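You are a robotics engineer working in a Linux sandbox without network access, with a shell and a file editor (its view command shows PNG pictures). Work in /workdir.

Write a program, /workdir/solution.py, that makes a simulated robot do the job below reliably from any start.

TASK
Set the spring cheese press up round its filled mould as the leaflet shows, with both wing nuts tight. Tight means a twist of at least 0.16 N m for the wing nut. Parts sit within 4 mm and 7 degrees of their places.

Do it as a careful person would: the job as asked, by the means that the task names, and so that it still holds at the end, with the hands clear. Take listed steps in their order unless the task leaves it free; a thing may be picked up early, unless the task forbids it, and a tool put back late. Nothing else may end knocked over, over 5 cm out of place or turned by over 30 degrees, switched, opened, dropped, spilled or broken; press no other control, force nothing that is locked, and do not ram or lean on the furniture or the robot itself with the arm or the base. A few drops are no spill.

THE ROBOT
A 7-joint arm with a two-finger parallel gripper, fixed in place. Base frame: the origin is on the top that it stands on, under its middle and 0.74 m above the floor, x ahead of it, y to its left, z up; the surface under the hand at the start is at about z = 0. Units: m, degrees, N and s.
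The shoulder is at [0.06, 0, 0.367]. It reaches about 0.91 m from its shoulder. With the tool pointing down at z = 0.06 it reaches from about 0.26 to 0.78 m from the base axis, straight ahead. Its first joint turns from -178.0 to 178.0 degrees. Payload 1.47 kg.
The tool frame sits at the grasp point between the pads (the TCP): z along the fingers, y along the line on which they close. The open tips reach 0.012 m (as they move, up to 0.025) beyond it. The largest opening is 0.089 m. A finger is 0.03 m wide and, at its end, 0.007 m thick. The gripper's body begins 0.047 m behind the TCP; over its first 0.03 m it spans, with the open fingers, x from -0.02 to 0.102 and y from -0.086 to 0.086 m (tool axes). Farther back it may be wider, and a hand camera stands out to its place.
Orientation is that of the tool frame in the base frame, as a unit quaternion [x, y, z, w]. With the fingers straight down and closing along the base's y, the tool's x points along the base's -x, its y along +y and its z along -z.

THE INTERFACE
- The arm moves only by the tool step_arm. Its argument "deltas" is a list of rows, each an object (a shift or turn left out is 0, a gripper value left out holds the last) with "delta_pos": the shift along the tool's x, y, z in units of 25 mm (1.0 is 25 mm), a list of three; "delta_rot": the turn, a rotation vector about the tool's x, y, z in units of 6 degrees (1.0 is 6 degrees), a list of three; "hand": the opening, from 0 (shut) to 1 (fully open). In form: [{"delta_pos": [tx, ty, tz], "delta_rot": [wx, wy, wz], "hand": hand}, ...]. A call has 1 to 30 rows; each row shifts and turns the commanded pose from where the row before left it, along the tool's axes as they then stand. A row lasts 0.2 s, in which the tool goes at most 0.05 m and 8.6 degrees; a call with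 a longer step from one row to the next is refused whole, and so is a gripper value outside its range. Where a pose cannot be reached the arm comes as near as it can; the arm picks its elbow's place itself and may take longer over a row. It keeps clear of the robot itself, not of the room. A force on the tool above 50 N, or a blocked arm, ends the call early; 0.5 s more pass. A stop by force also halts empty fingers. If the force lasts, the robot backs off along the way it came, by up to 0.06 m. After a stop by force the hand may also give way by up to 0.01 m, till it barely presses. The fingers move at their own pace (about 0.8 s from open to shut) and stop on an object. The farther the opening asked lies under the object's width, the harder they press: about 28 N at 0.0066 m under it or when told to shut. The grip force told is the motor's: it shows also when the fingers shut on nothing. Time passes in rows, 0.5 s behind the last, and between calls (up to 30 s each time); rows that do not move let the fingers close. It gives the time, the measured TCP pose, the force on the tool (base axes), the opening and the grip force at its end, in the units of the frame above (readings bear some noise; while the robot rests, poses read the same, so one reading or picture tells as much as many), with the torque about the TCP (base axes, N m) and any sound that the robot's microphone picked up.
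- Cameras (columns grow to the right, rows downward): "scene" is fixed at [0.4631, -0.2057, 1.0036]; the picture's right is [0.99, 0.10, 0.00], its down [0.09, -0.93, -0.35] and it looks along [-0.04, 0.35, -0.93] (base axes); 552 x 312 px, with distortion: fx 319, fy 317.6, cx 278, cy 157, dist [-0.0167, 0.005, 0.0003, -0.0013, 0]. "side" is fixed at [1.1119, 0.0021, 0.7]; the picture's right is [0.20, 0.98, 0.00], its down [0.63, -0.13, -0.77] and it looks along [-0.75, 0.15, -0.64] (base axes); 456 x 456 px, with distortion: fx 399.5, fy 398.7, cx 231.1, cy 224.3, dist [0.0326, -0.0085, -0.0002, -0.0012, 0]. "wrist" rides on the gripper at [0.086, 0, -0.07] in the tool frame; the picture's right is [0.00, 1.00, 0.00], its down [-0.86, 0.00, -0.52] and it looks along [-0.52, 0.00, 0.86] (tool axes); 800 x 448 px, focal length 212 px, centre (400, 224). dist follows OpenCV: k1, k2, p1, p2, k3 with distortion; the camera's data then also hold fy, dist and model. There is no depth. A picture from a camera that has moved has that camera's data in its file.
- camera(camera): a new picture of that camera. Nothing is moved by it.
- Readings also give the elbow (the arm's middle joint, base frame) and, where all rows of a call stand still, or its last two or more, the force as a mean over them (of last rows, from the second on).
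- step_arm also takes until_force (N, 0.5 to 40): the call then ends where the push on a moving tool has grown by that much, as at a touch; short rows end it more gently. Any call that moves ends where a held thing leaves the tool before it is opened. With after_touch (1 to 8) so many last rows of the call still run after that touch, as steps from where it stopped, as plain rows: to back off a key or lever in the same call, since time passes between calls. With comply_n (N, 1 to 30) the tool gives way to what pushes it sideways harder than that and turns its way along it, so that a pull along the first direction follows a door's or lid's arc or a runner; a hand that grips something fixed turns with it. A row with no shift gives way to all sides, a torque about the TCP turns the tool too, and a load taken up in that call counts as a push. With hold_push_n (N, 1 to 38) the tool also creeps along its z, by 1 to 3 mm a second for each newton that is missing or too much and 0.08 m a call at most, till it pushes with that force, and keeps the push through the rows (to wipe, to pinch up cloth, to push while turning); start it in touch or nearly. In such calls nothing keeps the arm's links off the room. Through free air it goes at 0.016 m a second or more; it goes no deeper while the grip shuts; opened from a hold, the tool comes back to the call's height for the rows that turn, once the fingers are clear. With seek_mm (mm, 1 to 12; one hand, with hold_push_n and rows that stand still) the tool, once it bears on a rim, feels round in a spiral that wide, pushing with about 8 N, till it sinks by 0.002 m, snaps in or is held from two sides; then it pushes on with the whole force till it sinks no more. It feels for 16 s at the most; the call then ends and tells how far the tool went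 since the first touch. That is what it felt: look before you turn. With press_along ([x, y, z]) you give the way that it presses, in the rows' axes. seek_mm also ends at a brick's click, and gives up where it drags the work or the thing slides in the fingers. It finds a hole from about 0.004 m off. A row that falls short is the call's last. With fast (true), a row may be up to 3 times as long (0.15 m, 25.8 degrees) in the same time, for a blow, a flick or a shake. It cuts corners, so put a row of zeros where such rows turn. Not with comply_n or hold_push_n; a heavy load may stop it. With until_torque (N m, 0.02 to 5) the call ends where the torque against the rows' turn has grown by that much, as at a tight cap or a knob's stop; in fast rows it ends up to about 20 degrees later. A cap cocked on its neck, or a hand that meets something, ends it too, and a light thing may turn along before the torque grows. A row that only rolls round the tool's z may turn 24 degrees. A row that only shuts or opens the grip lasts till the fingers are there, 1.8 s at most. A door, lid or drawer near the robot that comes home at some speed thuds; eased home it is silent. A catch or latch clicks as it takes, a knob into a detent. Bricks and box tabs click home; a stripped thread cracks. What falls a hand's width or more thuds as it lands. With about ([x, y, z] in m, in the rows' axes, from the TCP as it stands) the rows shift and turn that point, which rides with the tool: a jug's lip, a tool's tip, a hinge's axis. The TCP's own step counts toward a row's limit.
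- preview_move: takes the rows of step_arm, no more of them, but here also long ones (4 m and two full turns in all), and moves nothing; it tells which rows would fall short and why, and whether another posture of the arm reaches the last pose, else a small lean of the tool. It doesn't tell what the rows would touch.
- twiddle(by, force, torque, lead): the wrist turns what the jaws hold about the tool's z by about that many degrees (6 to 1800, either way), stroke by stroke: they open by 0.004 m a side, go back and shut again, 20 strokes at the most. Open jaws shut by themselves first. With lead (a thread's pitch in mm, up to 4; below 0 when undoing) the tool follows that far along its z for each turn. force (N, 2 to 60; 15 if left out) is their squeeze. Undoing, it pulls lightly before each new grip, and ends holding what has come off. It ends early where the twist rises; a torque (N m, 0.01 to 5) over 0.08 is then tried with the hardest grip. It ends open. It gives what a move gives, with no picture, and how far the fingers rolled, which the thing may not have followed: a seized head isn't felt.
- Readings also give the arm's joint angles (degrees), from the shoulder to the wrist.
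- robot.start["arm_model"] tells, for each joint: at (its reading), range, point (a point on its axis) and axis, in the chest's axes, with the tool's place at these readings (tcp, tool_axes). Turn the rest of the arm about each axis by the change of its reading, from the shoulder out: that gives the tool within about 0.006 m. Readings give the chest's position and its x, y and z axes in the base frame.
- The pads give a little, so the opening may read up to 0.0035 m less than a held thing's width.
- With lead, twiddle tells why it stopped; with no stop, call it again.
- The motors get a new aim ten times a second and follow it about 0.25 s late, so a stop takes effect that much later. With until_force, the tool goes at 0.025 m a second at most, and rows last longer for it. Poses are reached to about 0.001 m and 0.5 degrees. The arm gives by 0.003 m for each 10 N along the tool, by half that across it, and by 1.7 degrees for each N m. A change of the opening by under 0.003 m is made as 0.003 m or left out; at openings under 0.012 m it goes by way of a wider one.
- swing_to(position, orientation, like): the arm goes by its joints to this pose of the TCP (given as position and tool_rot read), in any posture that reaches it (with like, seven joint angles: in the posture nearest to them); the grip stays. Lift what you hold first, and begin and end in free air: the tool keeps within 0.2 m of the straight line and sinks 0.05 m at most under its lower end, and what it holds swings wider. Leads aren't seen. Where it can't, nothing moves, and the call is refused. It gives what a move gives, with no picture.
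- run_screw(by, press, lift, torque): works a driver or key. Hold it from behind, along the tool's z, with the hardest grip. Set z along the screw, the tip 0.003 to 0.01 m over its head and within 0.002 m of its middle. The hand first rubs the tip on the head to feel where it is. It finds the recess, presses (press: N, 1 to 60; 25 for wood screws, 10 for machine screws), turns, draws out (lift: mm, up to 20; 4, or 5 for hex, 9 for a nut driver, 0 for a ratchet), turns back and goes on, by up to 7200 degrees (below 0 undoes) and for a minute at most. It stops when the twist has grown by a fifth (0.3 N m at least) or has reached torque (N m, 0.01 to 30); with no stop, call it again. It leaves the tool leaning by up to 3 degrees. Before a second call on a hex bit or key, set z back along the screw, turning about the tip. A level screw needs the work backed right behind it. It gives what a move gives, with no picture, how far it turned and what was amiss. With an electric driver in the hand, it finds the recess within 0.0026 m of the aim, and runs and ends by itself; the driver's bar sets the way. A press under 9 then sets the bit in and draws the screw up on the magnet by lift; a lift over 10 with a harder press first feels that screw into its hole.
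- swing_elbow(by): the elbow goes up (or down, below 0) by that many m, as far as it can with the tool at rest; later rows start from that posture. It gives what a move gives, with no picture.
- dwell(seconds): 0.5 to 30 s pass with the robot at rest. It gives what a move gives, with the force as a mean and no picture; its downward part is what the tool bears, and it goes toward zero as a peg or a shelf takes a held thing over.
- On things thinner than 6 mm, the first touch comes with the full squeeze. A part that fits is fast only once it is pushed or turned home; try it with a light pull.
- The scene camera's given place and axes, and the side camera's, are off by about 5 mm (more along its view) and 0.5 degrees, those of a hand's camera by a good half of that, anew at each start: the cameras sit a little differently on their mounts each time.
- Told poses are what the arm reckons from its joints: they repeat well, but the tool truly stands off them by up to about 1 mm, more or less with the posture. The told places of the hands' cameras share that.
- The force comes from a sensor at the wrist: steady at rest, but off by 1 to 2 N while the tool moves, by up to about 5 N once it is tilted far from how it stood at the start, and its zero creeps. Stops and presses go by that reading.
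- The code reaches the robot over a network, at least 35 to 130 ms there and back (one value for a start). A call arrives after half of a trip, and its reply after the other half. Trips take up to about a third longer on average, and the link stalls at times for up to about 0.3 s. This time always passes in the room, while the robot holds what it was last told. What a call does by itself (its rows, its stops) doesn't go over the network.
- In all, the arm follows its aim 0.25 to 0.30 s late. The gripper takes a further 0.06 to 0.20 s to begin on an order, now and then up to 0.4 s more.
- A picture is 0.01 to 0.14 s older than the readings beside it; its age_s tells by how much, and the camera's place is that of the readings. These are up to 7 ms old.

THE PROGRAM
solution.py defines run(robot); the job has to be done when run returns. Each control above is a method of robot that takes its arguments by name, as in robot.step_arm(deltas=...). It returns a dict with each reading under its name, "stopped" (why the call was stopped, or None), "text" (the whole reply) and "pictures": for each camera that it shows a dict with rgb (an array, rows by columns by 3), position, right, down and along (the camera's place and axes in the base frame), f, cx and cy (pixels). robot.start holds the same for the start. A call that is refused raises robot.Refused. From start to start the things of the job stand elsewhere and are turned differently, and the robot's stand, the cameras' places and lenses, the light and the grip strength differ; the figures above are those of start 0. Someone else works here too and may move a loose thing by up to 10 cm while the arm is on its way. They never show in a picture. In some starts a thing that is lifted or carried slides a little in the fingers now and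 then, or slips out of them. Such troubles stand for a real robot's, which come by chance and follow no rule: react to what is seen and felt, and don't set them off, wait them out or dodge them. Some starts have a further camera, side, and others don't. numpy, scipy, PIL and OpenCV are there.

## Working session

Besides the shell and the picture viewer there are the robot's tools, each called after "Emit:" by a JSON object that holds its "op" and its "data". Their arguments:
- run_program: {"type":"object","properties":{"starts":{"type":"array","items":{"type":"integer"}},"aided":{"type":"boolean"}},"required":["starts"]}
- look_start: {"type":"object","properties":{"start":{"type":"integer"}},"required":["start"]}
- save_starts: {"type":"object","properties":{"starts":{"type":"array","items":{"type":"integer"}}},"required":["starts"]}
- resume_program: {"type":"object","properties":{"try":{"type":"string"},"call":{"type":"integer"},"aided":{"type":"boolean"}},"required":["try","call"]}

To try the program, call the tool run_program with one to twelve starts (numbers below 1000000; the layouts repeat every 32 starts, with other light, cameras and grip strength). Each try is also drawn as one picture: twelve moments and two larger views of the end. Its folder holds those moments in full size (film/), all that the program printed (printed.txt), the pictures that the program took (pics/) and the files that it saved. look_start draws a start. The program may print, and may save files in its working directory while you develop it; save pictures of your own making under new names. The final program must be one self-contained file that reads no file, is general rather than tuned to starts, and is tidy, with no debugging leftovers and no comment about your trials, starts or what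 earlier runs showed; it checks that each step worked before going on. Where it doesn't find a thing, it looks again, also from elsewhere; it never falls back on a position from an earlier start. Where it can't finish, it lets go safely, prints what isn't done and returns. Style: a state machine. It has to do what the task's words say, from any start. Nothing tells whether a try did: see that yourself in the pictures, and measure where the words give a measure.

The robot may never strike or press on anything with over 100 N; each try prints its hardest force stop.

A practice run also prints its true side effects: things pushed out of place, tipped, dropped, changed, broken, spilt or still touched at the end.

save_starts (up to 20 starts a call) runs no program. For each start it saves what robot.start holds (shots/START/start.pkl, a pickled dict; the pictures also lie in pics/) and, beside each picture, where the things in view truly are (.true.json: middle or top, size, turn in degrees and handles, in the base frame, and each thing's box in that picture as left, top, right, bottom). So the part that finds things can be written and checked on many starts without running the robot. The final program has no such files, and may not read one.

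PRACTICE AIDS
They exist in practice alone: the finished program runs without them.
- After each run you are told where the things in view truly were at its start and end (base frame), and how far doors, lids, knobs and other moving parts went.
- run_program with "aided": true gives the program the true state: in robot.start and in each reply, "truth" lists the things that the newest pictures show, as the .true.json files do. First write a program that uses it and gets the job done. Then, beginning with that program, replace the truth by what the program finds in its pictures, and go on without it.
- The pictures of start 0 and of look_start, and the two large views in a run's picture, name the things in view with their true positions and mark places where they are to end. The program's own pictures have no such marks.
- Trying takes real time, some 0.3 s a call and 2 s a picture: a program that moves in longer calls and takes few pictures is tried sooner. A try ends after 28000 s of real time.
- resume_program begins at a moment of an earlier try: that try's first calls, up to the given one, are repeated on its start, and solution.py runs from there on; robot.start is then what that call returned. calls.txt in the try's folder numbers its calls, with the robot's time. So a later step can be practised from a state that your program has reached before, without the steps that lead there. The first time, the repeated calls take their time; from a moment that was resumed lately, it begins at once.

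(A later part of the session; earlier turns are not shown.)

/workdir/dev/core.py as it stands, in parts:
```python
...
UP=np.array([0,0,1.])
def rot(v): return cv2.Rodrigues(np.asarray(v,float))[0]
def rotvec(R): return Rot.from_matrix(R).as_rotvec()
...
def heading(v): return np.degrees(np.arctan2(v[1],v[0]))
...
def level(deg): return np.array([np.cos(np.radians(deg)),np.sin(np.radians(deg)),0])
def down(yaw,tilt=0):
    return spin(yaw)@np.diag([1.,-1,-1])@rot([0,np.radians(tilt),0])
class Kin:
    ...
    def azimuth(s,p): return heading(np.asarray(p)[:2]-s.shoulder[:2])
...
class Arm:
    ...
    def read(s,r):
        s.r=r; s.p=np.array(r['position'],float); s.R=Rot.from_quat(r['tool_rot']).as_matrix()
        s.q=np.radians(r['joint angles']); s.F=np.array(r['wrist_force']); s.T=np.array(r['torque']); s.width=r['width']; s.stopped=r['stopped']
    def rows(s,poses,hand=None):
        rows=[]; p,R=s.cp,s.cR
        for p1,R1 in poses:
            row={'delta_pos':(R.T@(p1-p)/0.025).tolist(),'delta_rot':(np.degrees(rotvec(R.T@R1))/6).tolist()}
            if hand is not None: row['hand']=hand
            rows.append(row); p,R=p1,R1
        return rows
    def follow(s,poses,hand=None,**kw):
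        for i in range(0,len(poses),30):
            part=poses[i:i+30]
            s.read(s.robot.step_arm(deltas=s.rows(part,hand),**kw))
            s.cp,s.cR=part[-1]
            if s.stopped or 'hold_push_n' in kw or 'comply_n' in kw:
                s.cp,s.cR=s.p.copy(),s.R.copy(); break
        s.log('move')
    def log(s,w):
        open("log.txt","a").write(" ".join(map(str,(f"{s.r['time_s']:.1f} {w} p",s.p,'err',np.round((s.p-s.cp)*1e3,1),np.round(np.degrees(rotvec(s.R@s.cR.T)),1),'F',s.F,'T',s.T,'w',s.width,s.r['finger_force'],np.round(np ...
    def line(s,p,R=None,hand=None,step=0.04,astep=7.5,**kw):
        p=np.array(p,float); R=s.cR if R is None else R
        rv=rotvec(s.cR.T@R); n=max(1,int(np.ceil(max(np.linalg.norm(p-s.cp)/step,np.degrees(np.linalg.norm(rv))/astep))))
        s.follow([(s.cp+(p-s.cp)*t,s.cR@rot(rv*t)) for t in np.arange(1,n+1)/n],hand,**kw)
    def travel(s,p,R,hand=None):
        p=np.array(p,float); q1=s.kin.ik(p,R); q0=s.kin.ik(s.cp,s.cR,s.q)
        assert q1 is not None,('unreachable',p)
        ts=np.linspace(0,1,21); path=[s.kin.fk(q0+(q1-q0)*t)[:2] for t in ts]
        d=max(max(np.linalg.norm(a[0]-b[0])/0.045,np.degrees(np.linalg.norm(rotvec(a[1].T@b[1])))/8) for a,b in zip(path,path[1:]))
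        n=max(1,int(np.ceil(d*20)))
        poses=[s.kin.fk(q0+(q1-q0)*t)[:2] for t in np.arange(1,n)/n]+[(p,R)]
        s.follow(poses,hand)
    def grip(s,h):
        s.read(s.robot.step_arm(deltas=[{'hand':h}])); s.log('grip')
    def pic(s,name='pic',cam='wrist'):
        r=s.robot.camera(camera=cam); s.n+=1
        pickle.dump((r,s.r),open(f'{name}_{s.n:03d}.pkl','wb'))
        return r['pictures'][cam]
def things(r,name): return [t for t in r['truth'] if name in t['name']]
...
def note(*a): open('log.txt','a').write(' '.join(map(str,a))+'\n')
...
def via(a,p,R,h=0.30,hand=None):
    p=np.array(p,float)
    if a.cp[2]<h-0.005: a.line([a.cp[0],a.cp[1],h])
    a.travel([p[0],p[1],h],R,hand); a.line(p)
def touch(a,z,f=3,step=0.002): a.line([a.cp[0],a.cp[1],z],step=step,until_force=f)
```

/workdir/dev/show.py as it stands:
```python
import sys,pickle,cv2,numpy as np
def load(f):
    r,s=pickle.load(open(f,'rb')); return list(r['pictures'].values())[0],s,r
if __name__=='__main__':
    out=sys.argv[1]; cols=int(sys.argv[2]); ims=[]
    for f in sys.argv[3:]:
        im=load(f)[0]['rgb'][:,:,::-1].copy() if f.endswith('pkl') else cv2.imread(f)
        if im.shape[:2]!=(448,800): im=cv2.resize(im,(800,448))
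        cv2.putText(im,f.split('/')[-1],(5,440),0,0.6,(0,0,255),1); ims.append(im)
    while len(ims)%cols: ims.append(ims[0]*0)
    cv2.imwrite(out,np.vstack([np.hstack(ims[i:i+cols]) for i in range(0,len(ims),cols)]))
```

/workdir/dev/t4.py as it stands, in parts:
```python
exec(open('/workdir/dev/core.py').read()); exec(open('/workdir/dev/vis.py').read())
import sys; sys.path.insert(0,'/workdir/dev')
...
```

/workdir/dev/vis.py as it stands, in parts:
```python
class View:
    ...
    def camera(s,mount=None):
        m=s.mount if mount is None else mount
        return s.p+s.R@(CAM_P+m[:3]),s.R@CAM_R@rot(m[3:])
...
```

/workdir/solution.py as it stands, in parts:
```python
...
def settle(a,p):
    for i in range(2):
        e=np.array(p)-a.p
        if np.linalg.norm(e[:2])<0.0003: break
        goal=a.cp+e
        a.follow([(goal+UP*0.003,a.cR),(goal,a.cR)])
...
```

View /workdir/dev/v.png

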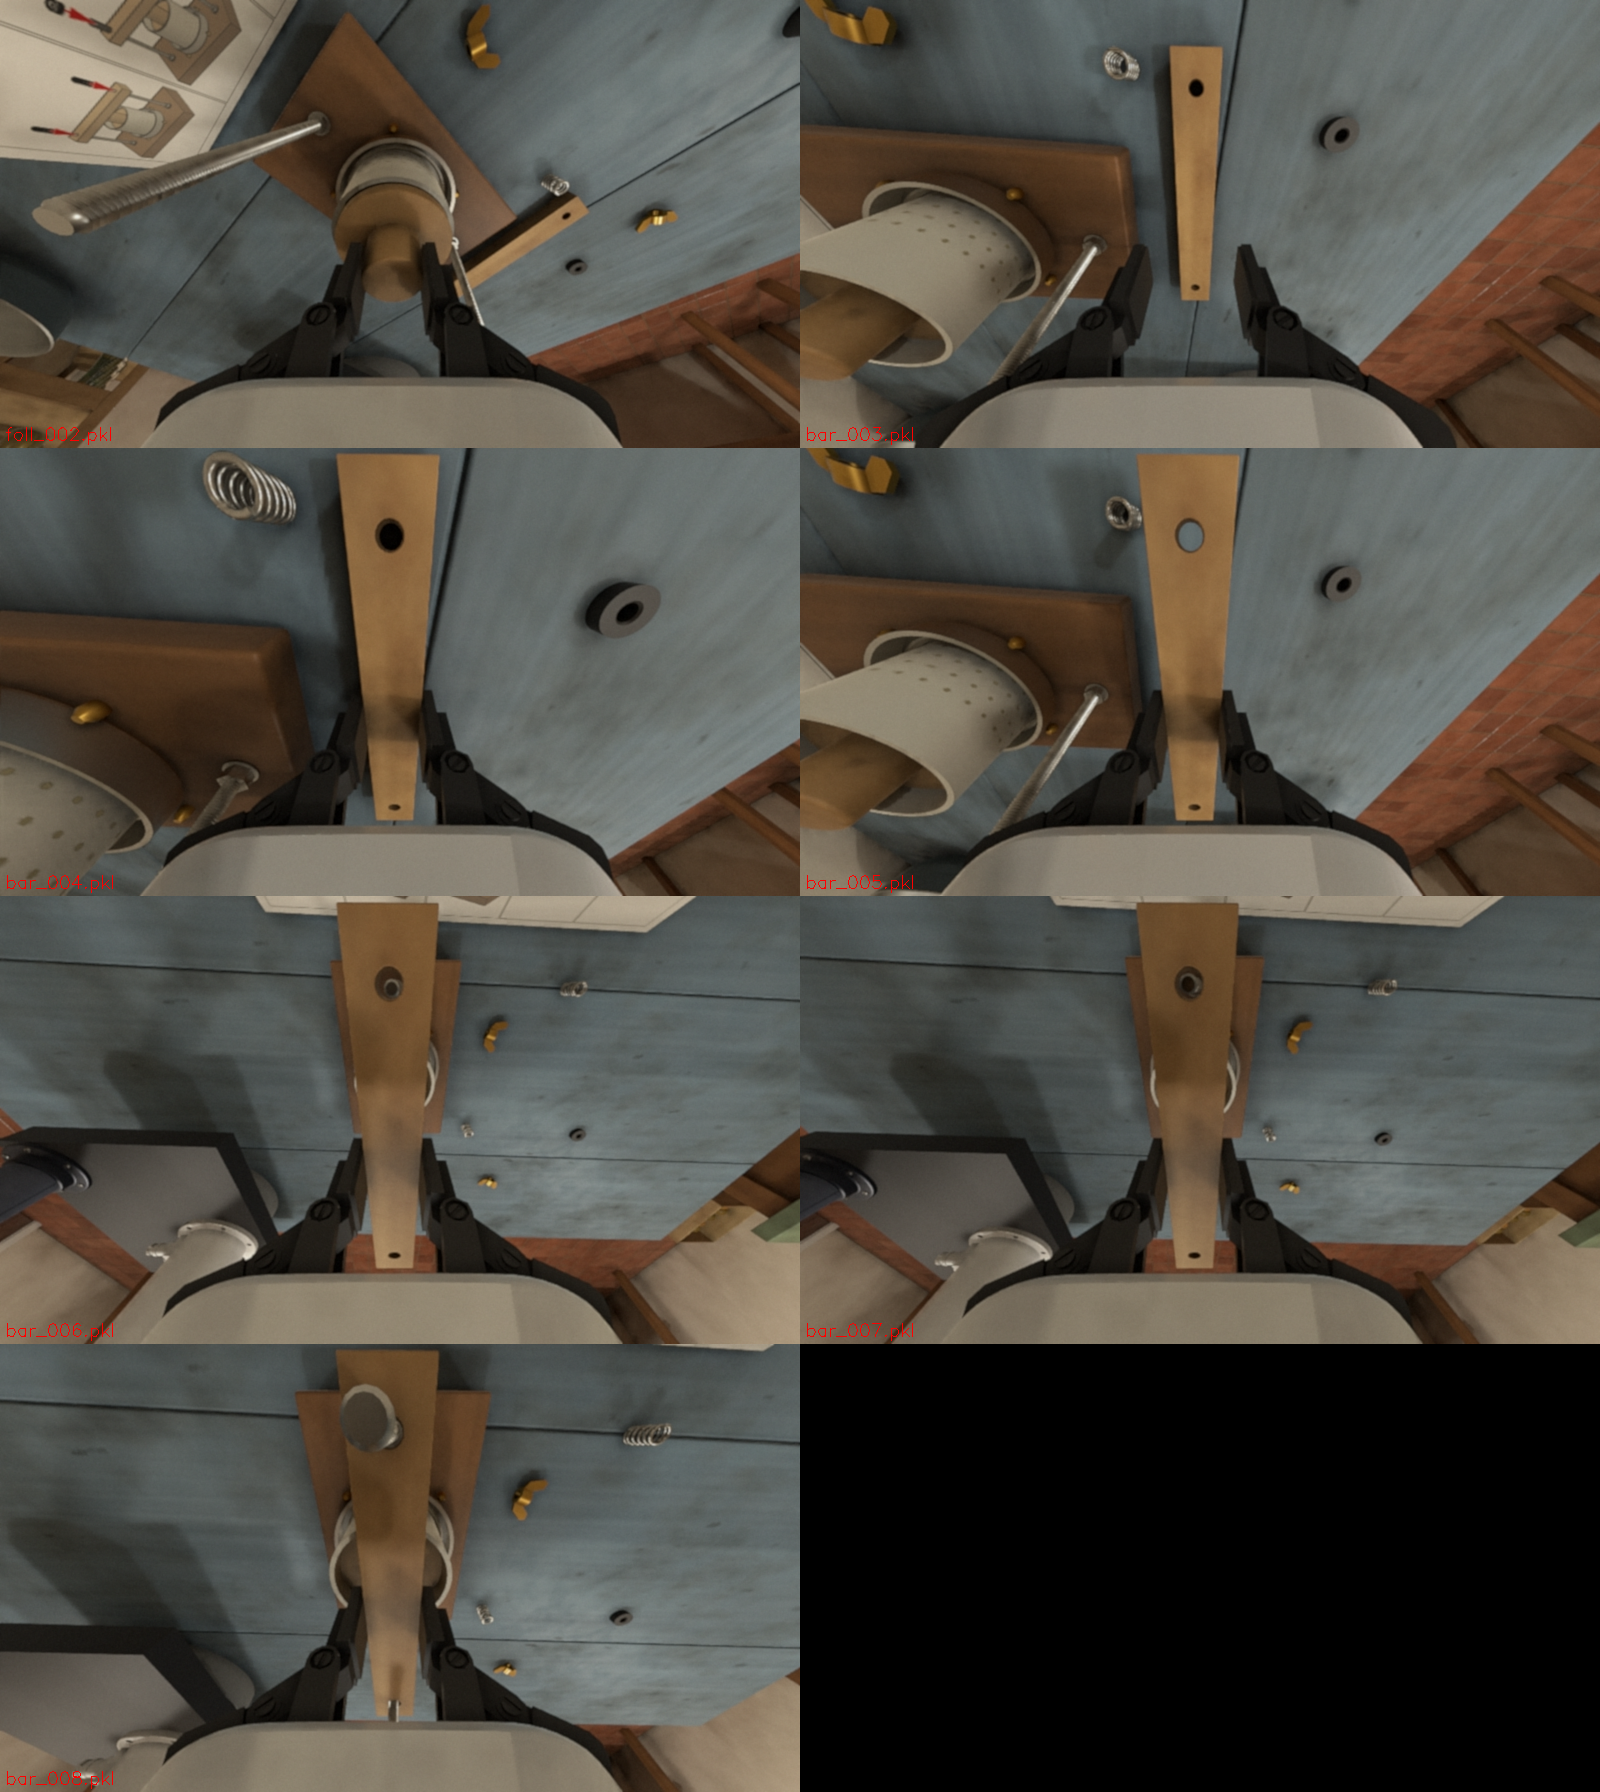

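```bash
cd /workdir; tail -3 runs/009_start0/calls.txt; python3 - <<'EOF'
s=open('dev/core.py').read()
s=s.replace("""                s.cp,s.cR=s.p.copy(),s.R.copy(); break
        s.log('move')""","""                s.cp,s.cR=s.p.copy(),s.R.copy(); break
        s.log('move')
        if len(poses)>1 and np.linalg.norm(poses[-1][0]-poses[-2][0])>0.0015: s.cp,s.cR=s.p.copy(),s.R.copy()""")
s+='''def settle(a,p,R=None):
    R=a.cR if R is None else R; p=np.array(p,float)
    for i in range(2):
        a.follow([(p+UP*0.003,R),(p,R)])
        if np.linalg.norm(p-a.p)<0.0004: break
def near(a,name,p):
    r=a.robot.camera(camera='scene'); T=things(r,name)
    t=min(T,key=lambda t:np.hypot(*(np.array(t['centre'])-p)[:2])); note('   TRUTH',t['name'],t['centre'],t['yaw'],t['tilt'],t['foot_top_z']); return t
'''
open('dev/core.py','w').write(s)
EOF
cat dev/core.py > solution.py; cat >> solution.py <<'EOF'
def run(robot):
    a=Arm(robot); k=a.kin
    B=np.array([0.3673,0.3116,0]); Y=-87.8
    rods=[B+0.088*level(Y),B-0.088*level(Y)]
    a.grip(0.5); a.line([a.cp[0],a.cp[1],0.3]); a.pic('top')
    for name,spots,z,zend,o in (('spring',([0.4925,0.198,0],[0.579,0.409,0]),0.033,0.143,0.4),('collar',([0.469,0.046,0],[0.698,0.19,0]),0.027,0.171,0.5)):
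        for rod,s in zip(rods,spots):
            s=np.array(near(a,name,np.array(s))['centre'])*[1,1,0]; R=down(k.azimuth(s))
            via(a,s+UP*0.08,R,hand=o,h=0.28); a.pic(name); settle(a,s+UP*z,R); a.grip(0); a.pic(name)
            a.line(s+UP*0.1); R=down(Y+90)
            via(a,rod+UP*(0.2+z),R,h=0.28); settle(a,rod+UP*(0.197+z),R); a.pic(name); near(a,name,rod)
            touch(a,zend+z-0.003); near(a,name,rod); a.pic(name)
            if a.p[2]>zend+z+0.004:
                a.follow([(a.cp,a.cR)]*3,hold_push_n=4,seek_mm=3); note(a.r['text']); near(a,name,rod)
            a.grip(o); a.line([a.cp[0],a.cp[1],0.28]); near(a,name,rod)
    a.pic('top')
EOF
```

```text
95 141.5 s step_arm
96 141.6 s camera
97 141.7 s camera
```

Emit:
{"op": "resume_program", "data": {"try": "009_start0", "call": 97, "aided": true}}

```text
start 0: the program crashed; ended at 219 s after 75 calls; force stops 0; side effects: none; picture: runs/010_start0/film.png
truly, at the start (base frame, m): press base middle [0.367, 0.312, 0.096], turned -88.0 degrees; drip dish middle [0.193, 0.119, 0.01], turned 16.0 degrees; filled cheese mould middle [0.135, 0.369, 0.036], turned -176.0 degrees; cheese follower middle [0.628, 0.33, 0.022], turned 28.0 degrees; cross bar middle [0.399, 0.145, 0.009], turned 6.0 degrees; press spring middle [0.579, 0.409, 0.014], turned 105.0 degrees; thrust collar middle [0.469, 0.046, 0.005], turned -141.0 degrees; press spring middle [0.493, 0.198, 0.014], turned -140.0 degrees; thrust collar middle [0.698, 0.19, 0.005], turned -28.0 degrees; wing nut middle [0.567, 0.064, 0.008], turned -16.0 degrees; wing nut middle [0.499, 0.351, 0.008], turned 73.0 degrees; cheese press leaflet middle [0.431, 0.562, 0.133], turned 0.0 degrees
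truly, at the end (base frame, m): press base middle [0.367, 0.312, 0.096], turned -88.0 degrees; drip dish middle [0.367, 0.312, 0.042], turned -27.0 degrees; filled cheese mould middle [0.366, 0.313, 0.071], turned 146.0 degrees; cheese follower middle [0.366, 0.313, 0.103], turned 39.0 degrees; cross bar middle [0.367, 0.312, 0.134], turned 93.0 degrees; press spring middle [0.363, 0.4, 0.157], turned 69.0 degrees; thrust collar middle [0.37, 0.224, 0.175], turned -156.0 degrees; press spring middle [0.37, 0.224, 0.157], turned -155.0 degrees; thrust collar middle [0.698, 0.19, 0.005], turned -28.0 degrees; wing nut middle [0.567, 0.064, 0.008], turned -16.0 degrees; wing nut middle [0.499, 0.351, 0.008], turned 73.0 degrees
Traceback (most recent call last):
  File "solution.py", line 113, in run
    via(a,s+UP*0.08,R,hand=o,h=0.28); a.pic(name); settle(a,s+UP*z,R); a.grip(0); a.pic(name)
                                                   ~~~~~~^^^^^^^^^^^^
  File "solution.py", line 100, in settle
    a.follow([(p+UP*0.003,R),(p,R)])
    ~~~~~~~~^^^^^^^^^^^^^^^^^^^^^^^^
  File "solution.py", line 59, in follow
    s.read(s.robot.step_arm(deltas=s.rows(part,hand),**kw))
           ~~~~~~~~~~~~~~~~^^^^^^^^^^^^^^^^^^^^^^^^^^^^^^^
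Refused: row 1 steps farther than a row can; nothing moved
```

```bash
cd /workdir; cut -c1-200 runs/010_start0/log.txt | sed 's/T \[[^]]*\]//'; ls runs/010_start0; tail -3 runs/010_start0/calls.txt; python3 dev/show.py dev/v.png 2 runs/010_start0/top_001.pkl runs/010_start0/spring_00[2-5].pkl runs/010_start0/collar_01[0-2].pkl
```

```text
137.5 grip p [0.3676 0.3117 0.2259] err [0. 0. 0.] [0. 0. 0.] F [ 0.1 -0.1  0. ]  w 0.0445 0.1 [ 63.   2. -18. 132.   1.  46. -47.]  
138.5 move p [0.3683 0.3105 0.3006] err [ 0.7 -1.2  0.6] [ 0.1 -0.1  0. ] F [ 0.1  0.  -0.1]  w 0.0445 0.1 [ 62.  -5. -17. 126.  -2.  58. -46.]  
   TRUTH press spring [0.493, 0.198, 0.014] -140.0 0 [0.0, 0.028]
141.1 move p [0.494  0.1988 0.2794] err [ 1.   0.8 -0.6] [-0.3  0.4  0. ] F [ 0.   0.  -0.2]  w 0.0353 0.2 [ 50.   5. -25. 119.   2.  56.  -2.]  
142.8 move p [0.4926 0.1988 0.0792] err [-0.4  0.8 -0.8] [ 0.  -0.1  0. ] F [ 0.2  0.2 -0.2]  w 0.0353 0.1 [ 45.  30. -19. 126.  20.  28. -14.]  
143.9 move p [0.4935 0.1979 0.0343] err [ 0.5 -0.1  1.3] [0.2 0.2 0.1] F [ 0.1  0.1 -0.3]  w 0.0353 0.0 [ 41.  36. -14. 124.  23.  22. -17.]  
144.9 move p [0.4926 0.1985 0.0321] err [-0.4  0.5 -0.9] [-0.3 -0.3  0.1] F [-0.2  0.1 -0.4]  w 0.0353 0.0 [ 41.  37. -14. 124.  23.  21. -16.]  
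146.1 grip p [0.4926 0.1985 0.0321] err [0. 0. 0.] [0. 0. 0.] F [-0.3  0.  -0.5]  w 0.0144 27.6 [ 41.  37. -14. 124.  23.  21. -16.]  
147.4 move p [0.4938 0.1974 0.1002] err [ 0.8 -0.6  0.2] [ 0.1  0.2 -0.1] F [-0.1  0.1 -0.5]  w 0.0144 27.7 [ 47.  26. -21. 126.  19.  30. -13.]  
149.1 move p [0.4931 0.1972 0.2804] err [-0.7 -0.2  0.4] [0.1 0.  0. ] F [-0.5 -0.2 -0.6]  w 0.0144 27.6 [ 51.   4. -27. 120.   2.  56.  -2.]  
150.7 move p [0.3708 0.2235 0.2797] err [ 0.1 -0.2 -0.3] [ 0.2 -0.3  0.1] F [ 0.2  0.2 -0.3]  w 0.0144 28.6 [ 57. -15. -21. 139.  -6.  54.  39.]  
151.7 move p [0.3706 0.2236 0.2326] err [-0.1 -0.1 -0.4] [-0.2  0.2 -0. ] F [ 0.1  0.2 -0.4]  w 0.0144 27.7 [ 57.  -9. -21. 143.  -5.  45.  37.]  
152.7 move p [0.3702 0.2235 0.2301] err [-0.5 -0.2  0.1] [ 0.  -0.1  0.1] F [-0.2  0.3 -0.6]  w 0.0144 27.6 [ 57.  -9. -21. 144.  -5.  45.  37.]  
153.7 move p [0.3706 0.2236 0.2297] err [-0.1 -0.1 -0.3] [ 0.  -0.1  0.1] F [-0.1  0.1 -0.4]  w 0.0144 27.9 [ 57.  -9. -21. 143.  -5.  45.  37.]  
   TRUTH press spring [0.371, 0.224, 0.212] -154.0 1 [0.198, 0.226]
160.3 move p [0.3716 0.224  0.1779] err [0. 0. 0.] [0. 0. 0.] F [ 0.  -0.2  0. ]  w 0.0144 27.3 [ 57.  -1. -21. 146.  -1.  35.  34.] stopped in row 28: the force on the tool changed 
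   TRUTH press spring [0.371, 0.225, 0.16] -154.0 1 [0.146, 0.174]
161.4 grip p [0.3716 0.224  0.1779] err [0. 0. 0.] [0. 0. 0.] F [ 0.1 -0.1 -0.1]  w 0.0357 0.1 [ 57.  -1. -21. 146.  -1.  35.  34.]  
162.7 move p [0.3712 0.2241 0.28  ] err [-0.4  0.1  0. ] [ 0.   0.  -0.5] F [-0.2  0.   0.1]  w 0.0357 0.1 [ 55. -14. -18. 139.  -6.  54.  38.]  
   TRUTH press spring [0.371, 0.224, 0.16] -155.0 3 [0.146, 0.174]
   TRUTH press spring [0.579, 0.409, 0.014] 105.0 0 [0.0, 0.028]
166.0 move p [0.5786 0.4091 0.2808] err [-0.4  0.1  0.8] [0.1 0.1 0.3] F [ 0.1  0.  -0.2]  w 0.0357 0.1 [ 46.  42. -12.  64.   9.  74.  -5.]  
168.0 move p [0.5789 0.4089 0.079 ] err [-0.1 -0.1 -1. ] [-0.   0.1  0. ] F [ 0.  -0.1 -0.2]  w 0.0357 0.0 [44. 57. -9. 73. 10. 51. -6.]  
169.1 move p [0.5786 0.4093 0.033 ] err [-0.4  0.3  0. ] [-0.   0.1 -0.2] F [ 0.1  0.1 -0.5]  w 0.0357 0.1 [ 45.  62. -10.  71.  13.  47.  -6.]  
170.9 move p [0.5795 0.4096 0.0325] err [ 0.5  0.6 -0.5] [ 0.1 -0.1 -0.2] F [ 0.   0.2 -0.1]  w 0.0357 0.0 [ 45.  63. -10.  71.  13.  47.  -6.]  
172.1 grip p [0.5795 0.4095 0.0323] err [ 0.  -0.1 -0.2] [-0.  -0.   0.2] F [0.2 0.1 0.3]  w 0.0144 27.8 [ 45.  63. -10.  71.  12.  47.  -6.]  
173.3 move p [0.5789 0.4086 0.1   ] err [-0.1 -0.4  0. ] [-0.  -0.   0.2] F [0.2 0.  0.1]  w 0.0144 27.9 [ 46.  54. -11.  74.  11.  52.  -6.]  
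174.9 move p [0.5783 0.4094 0.2802] err [-0.6  0.8  0.2] [-0.1 -0.1 -0. ] F [-0.2  0.  -0.4]  w 0.0144 27.9 [ 45.  42. -11.  65.   8.  73.  -4.]  
176.9 move p [0.3638 0.3986 0.2798] err [-0.1 -0.9 -0.2] [0.  0.  0.4] F [ 0.2  0.2 -0.1]  w 0.0144 27.8 [ 68.   9. -16. 114.   3.  57.  48.]  
177.9 move p [0.3641 0.4004 0.2341] err [0.2 0.9 1.1] [-0.1  0.1 -0.6] F [ 0.1  0.1 -0.3]  w 0.0144 27.8 [ 67.  13. -15. 117.   4.  50.  48.]  
178.9 move p [0.3641 0.399  0.229 ] err [ 0.2 -0.5 -1. ] [-0.2  0.1 -0.1] F [-0.1  0.1 -0.3]  w 0.0144 27.8 [ 67.  13. -15. 118.   4.  50.  47.]  
179.9 move p [0.3641 0.3997 0.2303] err [0.2 0.2 0.3] [ 0.5 -0.3  0.4] F [-0.2  0.  -0.1]  w 0.0144 28.2 [ 67.  13. -15. 118.   4.  49.  47.]  
   TRUTH press spring [0.363, 0.401, 0.213] 69.0 0 [0.199, 0.227]
181.8 move p [0.3643 0.4001 0.2239] err [0. 0. 0.] [0. 0. 0.] F [-0.1 -0.2 -0.1]  w 0.0144 27.9 [ 67.  14. -15. 119.   4.  48.  47.] stopped in row 6: the force on the tool change
   TRUTH press spring [0.363, 0.401, 0.206] 69.0 0 [0.192, 0.22]
190.4 move p [0.3646 0.4    0.169 ] err [0. 0. 0.] [0. 0. 0.] F [ 1.2 -1.1  4.6]  w 0.0144 27.3 [ 65.  20. -13. 121.   7.  40.  45.]  
time_s: 190.4
position: [0.3646, 0.4, 0.169]
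tool_rot: [1.0, 0.022, 0.001, -0.002]
wrist_force: [1.2, -1.1, 4.6]
mean force: [0.12, -0.23, 0.6]
torque: [-0.1, 0.01, 0.01]
width: 0.0144
finger_force: 27.3
joint angles: [65.4, 19.6, -13.1, 120.6, 6.9, 40.3, 45.2]
elbow: [0.1319, 0.1282, 0.6259]
joints allow a turn about the tool's z of: [160.0, -260.0]
the tool went since the first touch: [0.0004, -0.0001, -0.0548]
chest position: [0.0001, -0.0001, 0.3671]
chest axes: [[1.0, 0.0, 0.0001], [0.0, 1.0, 0.0001], [-0.0001, -0.0001, 1.0]]
   TRUTH press spring [0.363, 0.401, 0.151] 69.0 0 [0.137, 0.165]
192.1 grip p [0.3644 0.3999 0.1689] err [-0.2 -0.1 -0.1] [-0.   0.2  0.1] F [0.3 0.3 0.3]  w 0.0357 0.1 [ 65.  20. -13. 121.   7.  40.  45.]  
193.4 move p [0.3646 0.3995 0.2785] err [ 0.  -0.5 -1.5] [-0.1 -0.1  0.1] F [ 0.  -0.2 -0.3]  w 0.0357 0.0 [ 66.   9. -14. 115.   2.  56.  48.]  
   TRUTH press spring [0.363, 0.401, 0.151] 69.0 0 [0.137, 0.165]
   TRUTH thrust collar [0.469, 0.046, 0.005] -141.0 0 [0.0, 0.009]
196.2 move p [0.4677 0.0457 0.2794] err [-1.3 -0.3 -0.6] [ 0.1  0.2 -0.1] F [-0.3 -0.1  0. ]  w 0.0445 0.1 [ 44. -10. -36. 134.  -7.  55.   6.]  
197.8 move p [0.4693 0.0461 0.0796] err [ 0.3  0.1 -0.4] [-0.3 -0.   0. ] F [-0.2  0.5  0. ]  w 0.0445 0.0 [ 35.  23. -25. 140.  25.  22. -18.]  
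199.1 move p [0.469  0.0461 0.027 ] err [0.  0.1 0. ] [ 0.3  0.  -0.2] F [ 0.1  0.  -0.1]  w 0.0445 0.0 [ 28.  32. -16. 137.  36.  15. -27.]  
200.3 grip p [0.469  0.0462 0.0272] err [0.  0.1 0.2] [ 0.  -0.1 -0. ] F [0.4 0.  0. ]  w 0.0232 27.8 [ 28.  32. -16. 137.  36.  15. -27.]  
201.4 move p [0.4685 0.0459 0.1002] err [-0.5 -0.1  0.2] [ 0.1 -0.1  0.1] F [ 0.2  0.3 -0.6]  w 0.0232 27.7 [ 38.  19. -29. 140.  23.  24. -17.]  
203.1 move p [0.4687 0.0467 0.2802] err [0.2 0.8 0.2] [-0.   0.1  0. ] F [ 0.   0.  -0.2]  w 0.0224 27.9 [ 43. -10. -35. 134.  -6.  54.   5.]  
204.8 move p [0.3699 0.2237 0.279 ] err [-0.8  0.  -1. ] [-0.2 -0.2 -0. ] F [-0.2  0.4 -0.1]  w 0.0224 28.1 [ 55. -14. -18. 139.  -6.  54.  38.]  
205.8 move p [0.371  0.2236 0.227 ] err [ 0.3 -0.1  0. ] [0.1 0.  0. ] F [-0.2  0.3 -0.1]  w 0.0224 28.2 [ 55.  -8. -19. 143.  -4.  44.  37.]  
206.8 move p [0.3711 0.2238 0.2235] err [ 0.4  0.1 -0.5] [-0.2 -0.1 -0. ] F [0.3 0.1 0.1]  w 0.0224 28.8 [ 55.  -8. -19. 144.  -4.  44.  37.]  
207.8 move p [0.3704 0.2236 0.2246] err [-0.3 -0.1  0.6] [ 0.2  0.5 -0. ] F [-0.2 -0.1  0. ]  w 0.0224 28.0 [ 55.  -8. -19. 144.  -3.  44.  36.]  
   TRUTH thrust collar [0.37, 0.224, 0.203] -156.0 0 [0.198, 0.207]
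211.5 move p [0.3701 0.2238 0.1943] err [-0.3  0.2 -0.7] [0. 0. 0.] F [-0.3  0.2  0.8]  w 0.0224 28.3 [ 54.  -4. -19. 145.  -1.  38.  34.]  
   TRUTH thrust collar [0.37, 0.225, 0.172] -156.0 1 [0.168, 0.177]
212.9 grip p [0.3701 0.2238 0.1942] err [ 0.   0.  -0.1] [0. 0. 0.] F [-0.5  0.   0. ]  w 0.0445 0.0 [ 54.  -4. -19. 145.  -1.  38.  34.]  
214.1 move p [0.3698 0.2236 0.28  ] err [-0.3 -0.2  0. ] [ 0.  -0.1 -0. ] F [ 0.   0.1 -0.2]  w 0.0445 0.0 [ 53. -14. -17. 139.  -4.  54.  37.]  
   TRUTH thrust collar [0.37, 0.224, 0.175] -156.0 0 [0.171, 0.18]
   TRUTH thrust collar [0.698, 0.19, 0.005] -28.0 0 [0.0, 0.009]
216.9 move p [0.6981 0.1921 0.2814] err [0.1 2.1 1.4] [-0.2  0.1  0.3] F [-0.4  0.1 -0.3]  w 0.0445 0.0 [ 28.  45. -20.  61.  14.  76.  -7.]  
218.7 move p [0.6998 0.1899 0.0801] err [ 1.8 -0.1  0.1] [ 0.  -0.1 -0.1] F [0.3 0.3 0.6]  w 0.0445 0.0 [ 28.  59. -17.  71.  18.  53.  -9.]  
calls.txt
collar_010.pkl
collar_011.pkl
collar_012.pkl
collar_013.pkl
collar_014.pkl
film
film.png
log.txt
pics
printed.txt
solution.py
spring_002.pkl
spring_003.pkl
spring_004.pkl
spring_005.pkl
spring_006.pkl
spring_007.pkl
spring_008.pkl
spring_009.pkl
top_001.pkl
169 216.9 s step_arm
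170 218.7 s step_arm
171 218.7 s camera
```

View /workdir/dev/v.png

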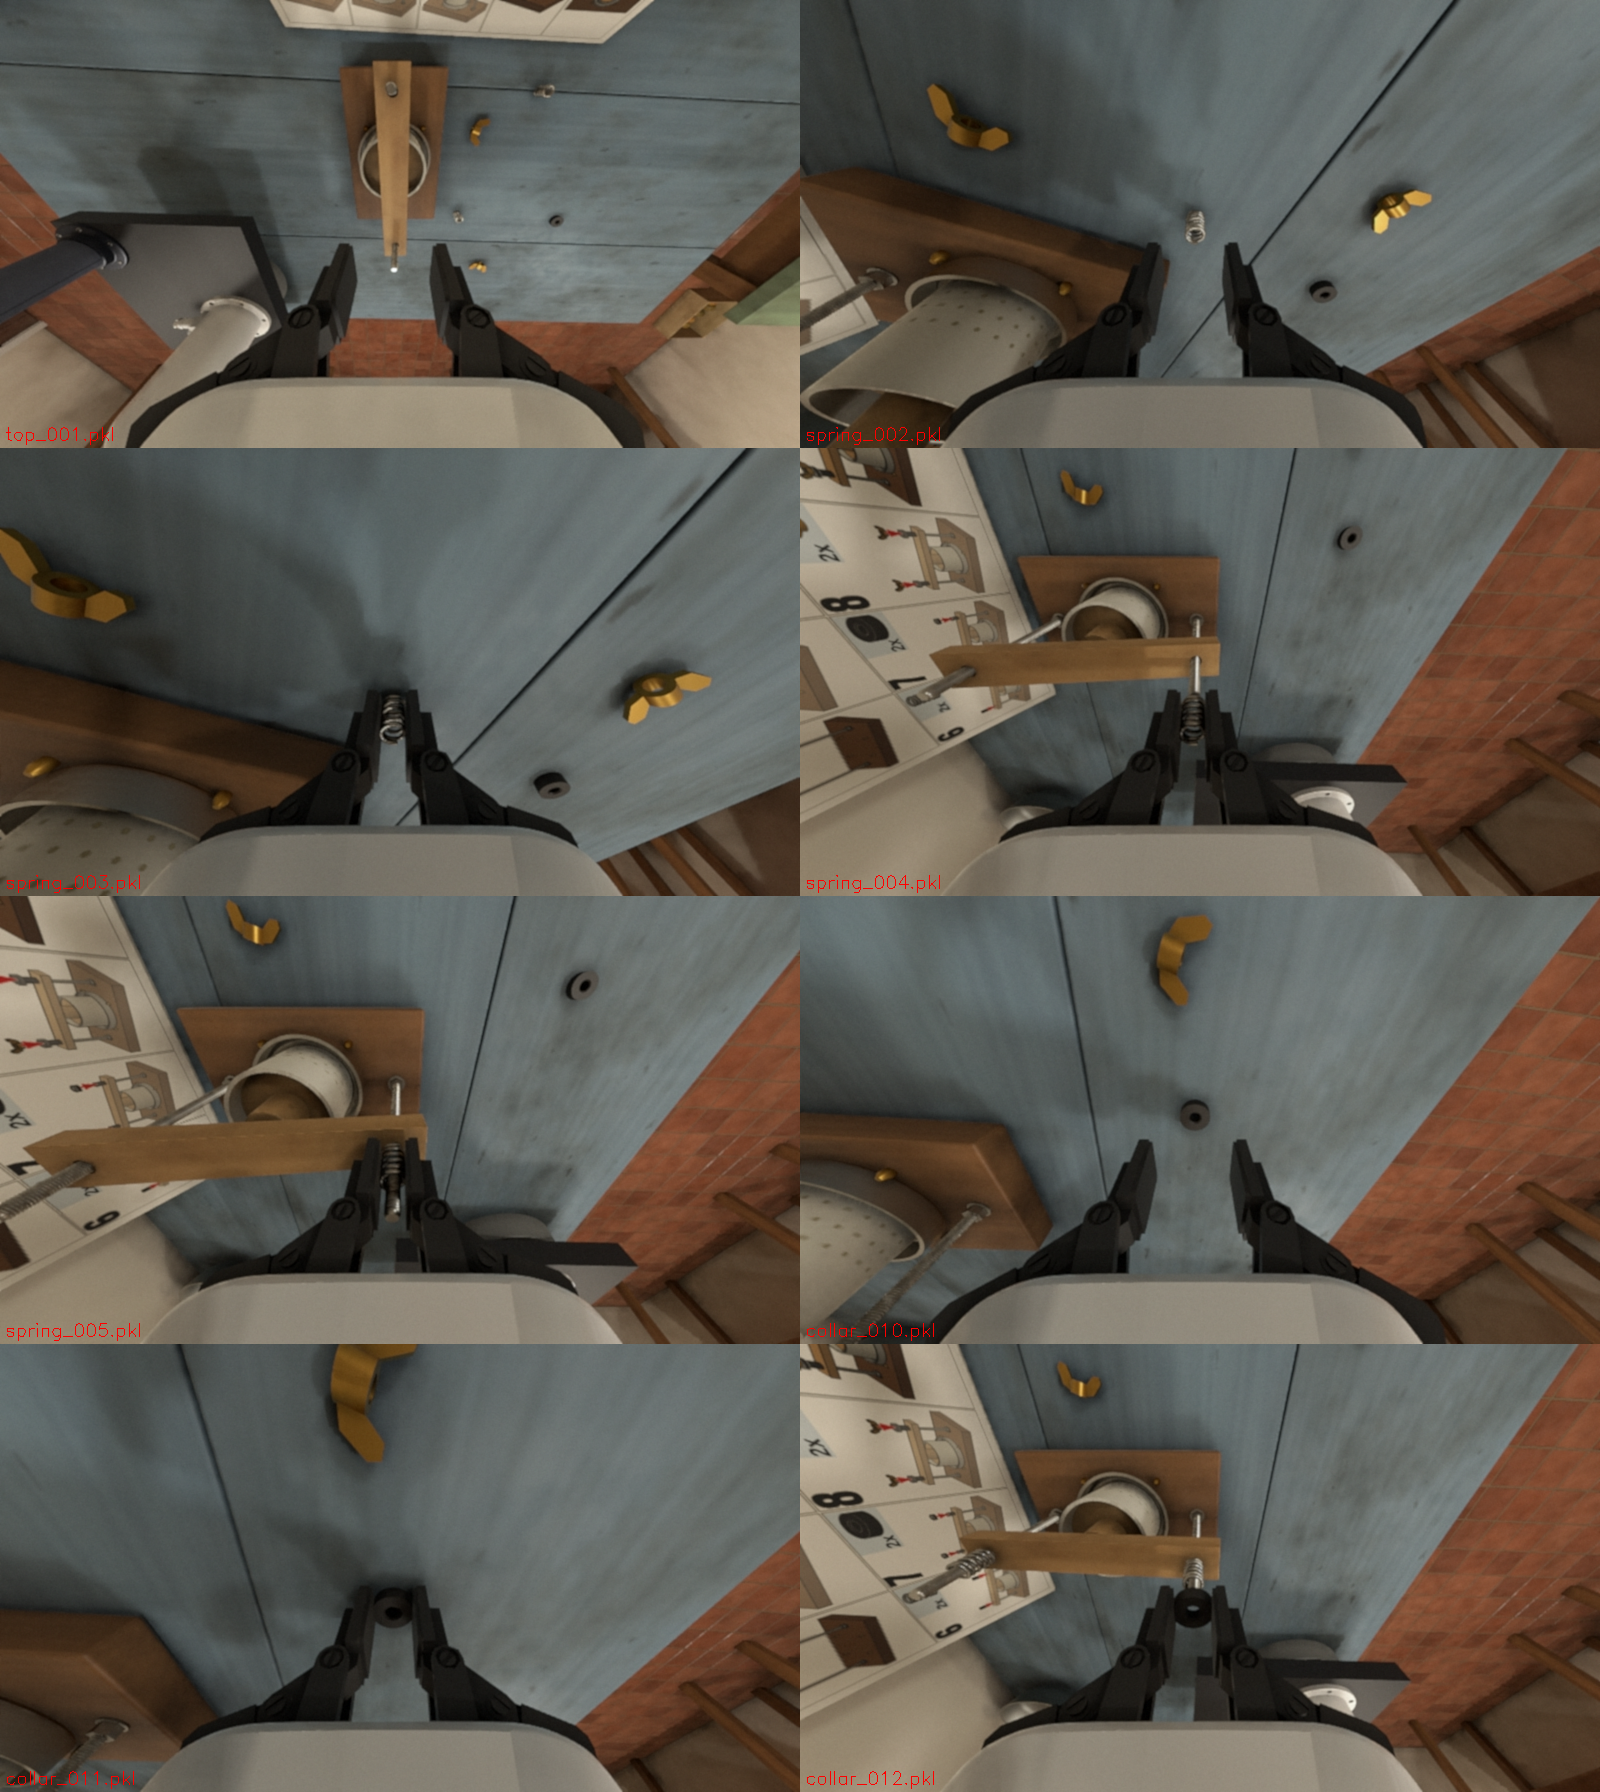

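```bash
cd /workdir; python3 - <<'EOF'
s=open('dev/core.py').read()
s=s.replace("""        if len(poses)>1 and np.linalg.norm(poses[-1][0]-poses[-2][0])>0.0015: s.cp,s.cR=s.p.copy(),s.R.copy()""",
"""        s.cp=s.cp+0.3*(s.p-s.cp); s.cR=rot(0.3*rotvec(s.R@s.cR.T))@s.cR""")
s=s.replace("""        a.follow([(p+UP*0.003,R),(p,R)])
""","""        a.line(p+UP*0.003,R); a.line(p,R)
""")
open('dev/core.py','w').write(s)
EOF
cat dev/core.py > solution.py; cat >> solution.py <<'EOF'
def run(robot):
    a=Arm(robot); k=a.kin
    B=np.array([0.3668,0.3118,0]); Y=-87.7
    rods=[B+0.088*level(Y),B-0.088*level(Y)]
    s=np.array([0.698,0.19,0]); z=0.027; rod=rods[1]
    settle(a,s+UP*z); a.grip(0); a.line(s+UP*0.1); R=down(Y+90)
    via(a,rod+UP*(0.2+z),R,h=0.28); settle(a,rod+UP*(0.197+z),R); near(a,'collar',rod)
    touch(a,0.172+z,f=8); near(a,'collar',rod); a.grip(0.5); a.line([a.cp[0],a.cp[1],0.3]); near(a,'collar',rod)
    # nut
    t=near(a,'nut',np.array([0.567,0.064,0])); c=np.array(t['centre']); w=level(t['yaw']-90)
    th=55; R=down(heading(-w),th)
    corner=(c+w*0.009)*[1,1,0]+UP*0.0015
    g=corner-R@np.array([-0.015,0,0.0235])
    note(robot.preview_move(deltas=a.rows([(g,R)]))['text'])
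    a.travel(g*[1,1,0]+UP*0.3,R,hand=0.7); a.line(g+UP*0.05); a.pic('nut'); a.line(g); a.pic('nut'); a.pic('side','side'); a.grip(0); a.pic('nut'); near(a,'nut',c)
    a.line(g+UP*0.12); a.pic('nut'); near(a,'nut',c)
    base=R.T@(c-w*0.0105-g); note('base in tool',base)
    R2=down(heading(-w),th-90); spot=np.array([0.55,0.0,0])
    R2=down(k.azimuth(spot),th-90)
    a.travel(spot+UP*0.15-R2@base,R2); near(a,'nut',spot); a.pic('nut')
    a.line(spot+UP*0.01-R2@base); a.line(spot-UP*0.002-R2@base,step=0.001,until_force=3); near(a,'nut',spot); a.pic('nut'); a.pic('side','side')
    a.grip(0.7); near(a,'nut',spot); a.line(a.cp+UP*0.12); near(a,'nut',spot)
    a.travel(spot+UP*0.1,down(k.azimuth(spot))); a.pic('nut')
EOF
```

```text
(no output)
```

Emit:
{"op": "resume_program", "data": {"try": "010_start0", "call": 171, "aided": true}}

```text
start 0: the program ran to its end; ended at 266 s after 45 calls; force stops 0; side effects: none; picture: runs/011_start0/film.png
truly, at the start (base frame, m): press base middle [0.367, 0.312, 0.096], turned -88.0 degrees; drip dish middle [0.193, 0.119, 0.01], turned 16.0 degrees; filled cheese mould middle [0.135, 0.369, 0.036], turned -176.0 degrees; cheese follower middle [0.628, 0.33, 0.022], turned 28.0 degrees; cross bar middle [0.399, 0.145, 0.009], turned 6.0 degrees; press spring middle [0.579, 0.409, 0.014], turned 105.0 degrees; thrust collar middle [0.469, 0.046, 0.005], turned -141.0 degrees; press spring middle [0.493, 0.198, 0.014], turned -140.0 degrees; thrust collar middle [0.698, 0.19, 0.005], turned -28.0 degrees; wing nut middle [0.567, 0.064, 0.008], turned -16.0 degrees; wing nut middle [0.499, 0.351, 0.008], turned 73.0 degrees; cheese press leaflet middle [0.431, 0.562, 0.133], turned 0.0 degrees
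truly, at the end (base frame, m): press base middle [0.367, 0.312, 0.096], turned -88.0 degrees; drip dish middle [0.367, 0.312, 0.042], turned -27.0 degrees; filled cheese mould middle [0.366, 0.313, 0.071], turned 146.0 degrees; cheese follower middle [0.366, 0.313, 0.103], turned 39.0 degrees; cross bar middle [0.367, 0.312, 0.134], turned 93.0 degrees; press spring middle [0.363, 0.4, 0.157], turned 69.0 degrees; thrust collar middle [0.37, 0.224, 0.175], turned -154.0 degrees; press spring middle [0.37, 0.225, 0.157], turned -155.0 degrees; thrust collar middle [0.364, 0.4, 0.176], turned -42.0 degrees; wing nut middle [0.551, 0.003, 0.011], turned -90.0 degrees; wing nut middle [0.499, 0.351, 0.008], turned 73.0 degrees
```

```bash
cd /workdir; cut -c1-220 runs/011_start0/log.txt | sed 's/T \[[^]]*\]//'; tail -1 runs/011_start0/calls.txt; python3 dev/show.py dev/v.png 2 runs/011_start0/nut_00[2457].pkl runs/011_start0/side*.pkl runs/011_start0/nut_009.pkl
```

```text
221.5 move p [0.6978 0.1905 0.03  ] err [-0.2  0.5  0. ] [0. 0. 0.] F [-0.2  0.2 -0.3]  w 0.0445 0.2 [ 27.  64. -16.  69.  19.  48.  -9.]  
222.3 move p [0.6978 0.1905 0.0269] err [-0.2  0.5 -0.1] [0. 0. 0.] F [-0.1  0.1  0. ]  w 0.0445 0.1 [ 27.  65. -15.  69.  19.  48.  -9.]  
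223.1 move p [0.6978 0.1895 0.0301] err [-0.2 -0.5  0.1] [0. 0. 0.] F [-0.5  0.4 -0.2]  w 0.0445 0.2 [ 27.  64. -16.  70.  19.  48.  -9.]  
224.0 move p [0.6974 0.1906 0.0269] err [-0.6  0.6 -0.1] [0. 0. 0.] F [-0.2  0.1  0.4]  w 0.0445 0.1 [ 27.  65. -15.  69.  19.  48.  -9.]  
225.2 grip p [0.6978 0.1897 0.0272] err [-0.  -0.5  0.2] [0. 0. 0.] F [-0.2  0.   0.3]  w 0.0239 27.7 [ 27.  65. -15.  69.  19.  48.  -9.]  
226.4 move p [0.698  0.19   0.1002] err [0.  0.  0.2] [0. 0. 0.] F [-0.1  0.4 -0.2]  w 0.0239 28.1 [ 28.  56. -16.  72.  17.  54.  -9.]  
228.8 move p [0.6977 0.1905 0.2786] err [-0.3  0.5 -1.4] [0. 0. 0.] F [ 0.1  0.1 -0.4]  w 0.0239 28.1 [ 28.  44. -20.  63.  14.  75.  -7.]  
231.5 move p [0.3629 0.3992 0.2796] err [-0.4 -0.5 -0.4] [-0.1  0.3  0.3] F [0.4 0.4 0.6]  w 0.0239 28.1 [ 68.   9. -16. 114.   3.  57.  48.]  
233.3 move p [0.3627 0.399  0.2275] err [-0.6 -0.7  0.5] [-0.2  0.1  0.2] F [-0.1 -0.1  0. ]  w 0.0239 27.9 [ 67.  13. -15. 118.   5.  49.  47.]  
234.1 move p [0.3627 0.399  0.2274] err [-0.6 -0.7  0.4] [-0.2  0.3 -0.2] F [ 0.  -0.2 -0.1]  w 0.0239 27.8 [ 67.  13. -15. 118.   5.  49.  47.]  
234.9 move p [0.3631 0.3995 0.224 ] err [-0.2 -0.2  0. ] [-0.1 -0.3 -0.2] F [-0.2  0.1 -0.2]  w 0.0239 28.0 [ 67.  14. -15. 119.   4.  48.  48.]  
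   TRUTH thrust collar [0.364, 0.4, 0.202] -42.0 0 [0.198, 0.207]
238.2 move p [0.3636 0.3994 0.1993] err [ 0.4 -0.3  0.3] [-0.2 -0.1 -0.2] F [-0.1  0.1 -0.1]  w 0.0239 28.5 [ 66.  16. -14. 120.   5.  45.  47.]  
   TRUTH thrust collar [0.364, 0.4, 0.177] -43.0 0 [0.173, 0.182]
239.5 grip p [0.3636 0.3994 0.1993] err [ 0.3 -0.2  0.2] [-0.1 -0.1 -0.1] F [-0.1  0.  -0.1]  w 0.0441 0.0 [ 66.  16. -14. 120.   5.  45.  47.]  
240.7 move p [0.3637 0.3982 0.3003] err [ 0.4 -1.4  0.3] [-0.  -0.2 -0.1] F [-0.5 -0.2 -0.5]  w 0.0441 0.2 [ 66.   7. -14. 113.   2.  60.  49.]  
   TRUTH thrust collar [0.364, 0.4, 0.176] -42.0 0 [0.171, 0.18]
   TRUTH wing nut [0.567, 0.064, 0.008] -16.0 90 [0.0, 0.016]
every row is in reach
245.2 move p [0.5626 0.046  0.2997] err [ 1.   0.9 -0.3] [-0.2  0.1  0.3] F [-0.1  1.6 -1. ]  w 0.0619 0.1 [  15.   12.  -32.  121.   67.   72. -128.]  
247.1 move p [0.5619 0.0456 0.0762] err [ 0.3  0.5 -1.1] [-0.1  0.1  0.1] F [ 0.2  1.4 -0.8]  w 0.0619 0.1 [  10.   44.  -26.  116.   88.   72. -154.]  
248.2 move p [0.5627 0.0459 0.0271] err [ 1.1  0.8 -0.2] [ 0. -0.  0.] F [ 0.2  1.4 -0.9]  w 0.0619 0.1 [   7.   52.  -23.  112.   91.   71. -158.]  
250.1 grip p [0.5621 0.0466 0.0268] err [ 0.2  1.2 -0.4] [0.3 0.  0.1] F [ 0.5  1.2 -0.8]  w 0.0422 27.8 [   7.   52.  -23.  112.   91.   71. -158.]  
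   TRUTH wing nut [0.567, 0.065, 0.008] -15.0 90 [0.0, 0.016]
251.7 move p [0.5612 0.0464 0.1469] err [-0.4  1.3 -0.4] [0.2 0.1 0. ] F [ 0.3  2.1 -1.3]  w 0.0414 26.8 [  12.   33.  -29.  120.   82.   72. -147.]  
   TRUTH wing nut [0.566, 0.063, 0.129] -8.0 87 [0.12, 0.137]
base in tool [ 0.0015 -0.      0.0357]
256.3 move p [0.5695 0.0002 0.1792] err [ 0.2  0.2 -0.9] [ 0.1 -0.1  0.1] F [-0.3  0.3  0.2]  w 0.0414 26.3 [ 29.  59. -50.  70.  33. 103. -20.]  
   TRUTH wing nut [0.552, 0.001, 0.161] -90.0 8 [0.148, 0.175]
257.8 move p [0.5706 0.0004 0.041 ] err [1.3 0.4 0.9] [ 0.1 -0.2  0.2] F [ 0.3 -0.4  0.8]  w 0.0414 26.4 [ 26.  72. -44.  68.  38.  91. -20.]  
261.2 move p [0.5697 0.0007 0.0295] err [0. 0. 0.] [0. 0. 0.] F [-0.1  0.   1.6]  w 0.0414 26.2 [ 26.  73. -43.  68.  38.  90. -20.] stopped in row 13: the force on the tool changed by as much as was
   TRUTH wing nut [0.552, 0.002, 0.011] -90.0 8 [-0.002, 0.025]
262.7 grip p [0.5697 0.0007 0.0295] err [0. 0. 0.] [0. 0. 0.] F [-0.2 -0.1  1.2]  w 0.0619 0.0 [ 26.  73. -43.  68.  38.  90. -20.]  
   TRUTH wing nut [0.551, 0.003, 0.011] -90.0 0 [0.0, 0.021]
264.0 move p [0.5687 0.0011 0.1495] err [-1.   0.4  0. ] [ 0.1 -0.1 -0. ] F [-0.2  0.2  0.2]  w 0.0619 0.1 [ 29.  61. -48.  71.  33. 100. -20.]  
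   TRUTH wing nut [0.551, 0.003, 0.011] -90.0 0 [0.0, 0.021]
266.3 move p [ 0.5488 -0.0007  0.1001] err [-1.2 -0.7  0.1] [-0.   0.1 -0.1] F [-0.4  0.1 -0.1]  w 0.0619 0.0 [ 52.  42. -53. 120.  52.  44. -35.]  
216 266.3 s camera
```

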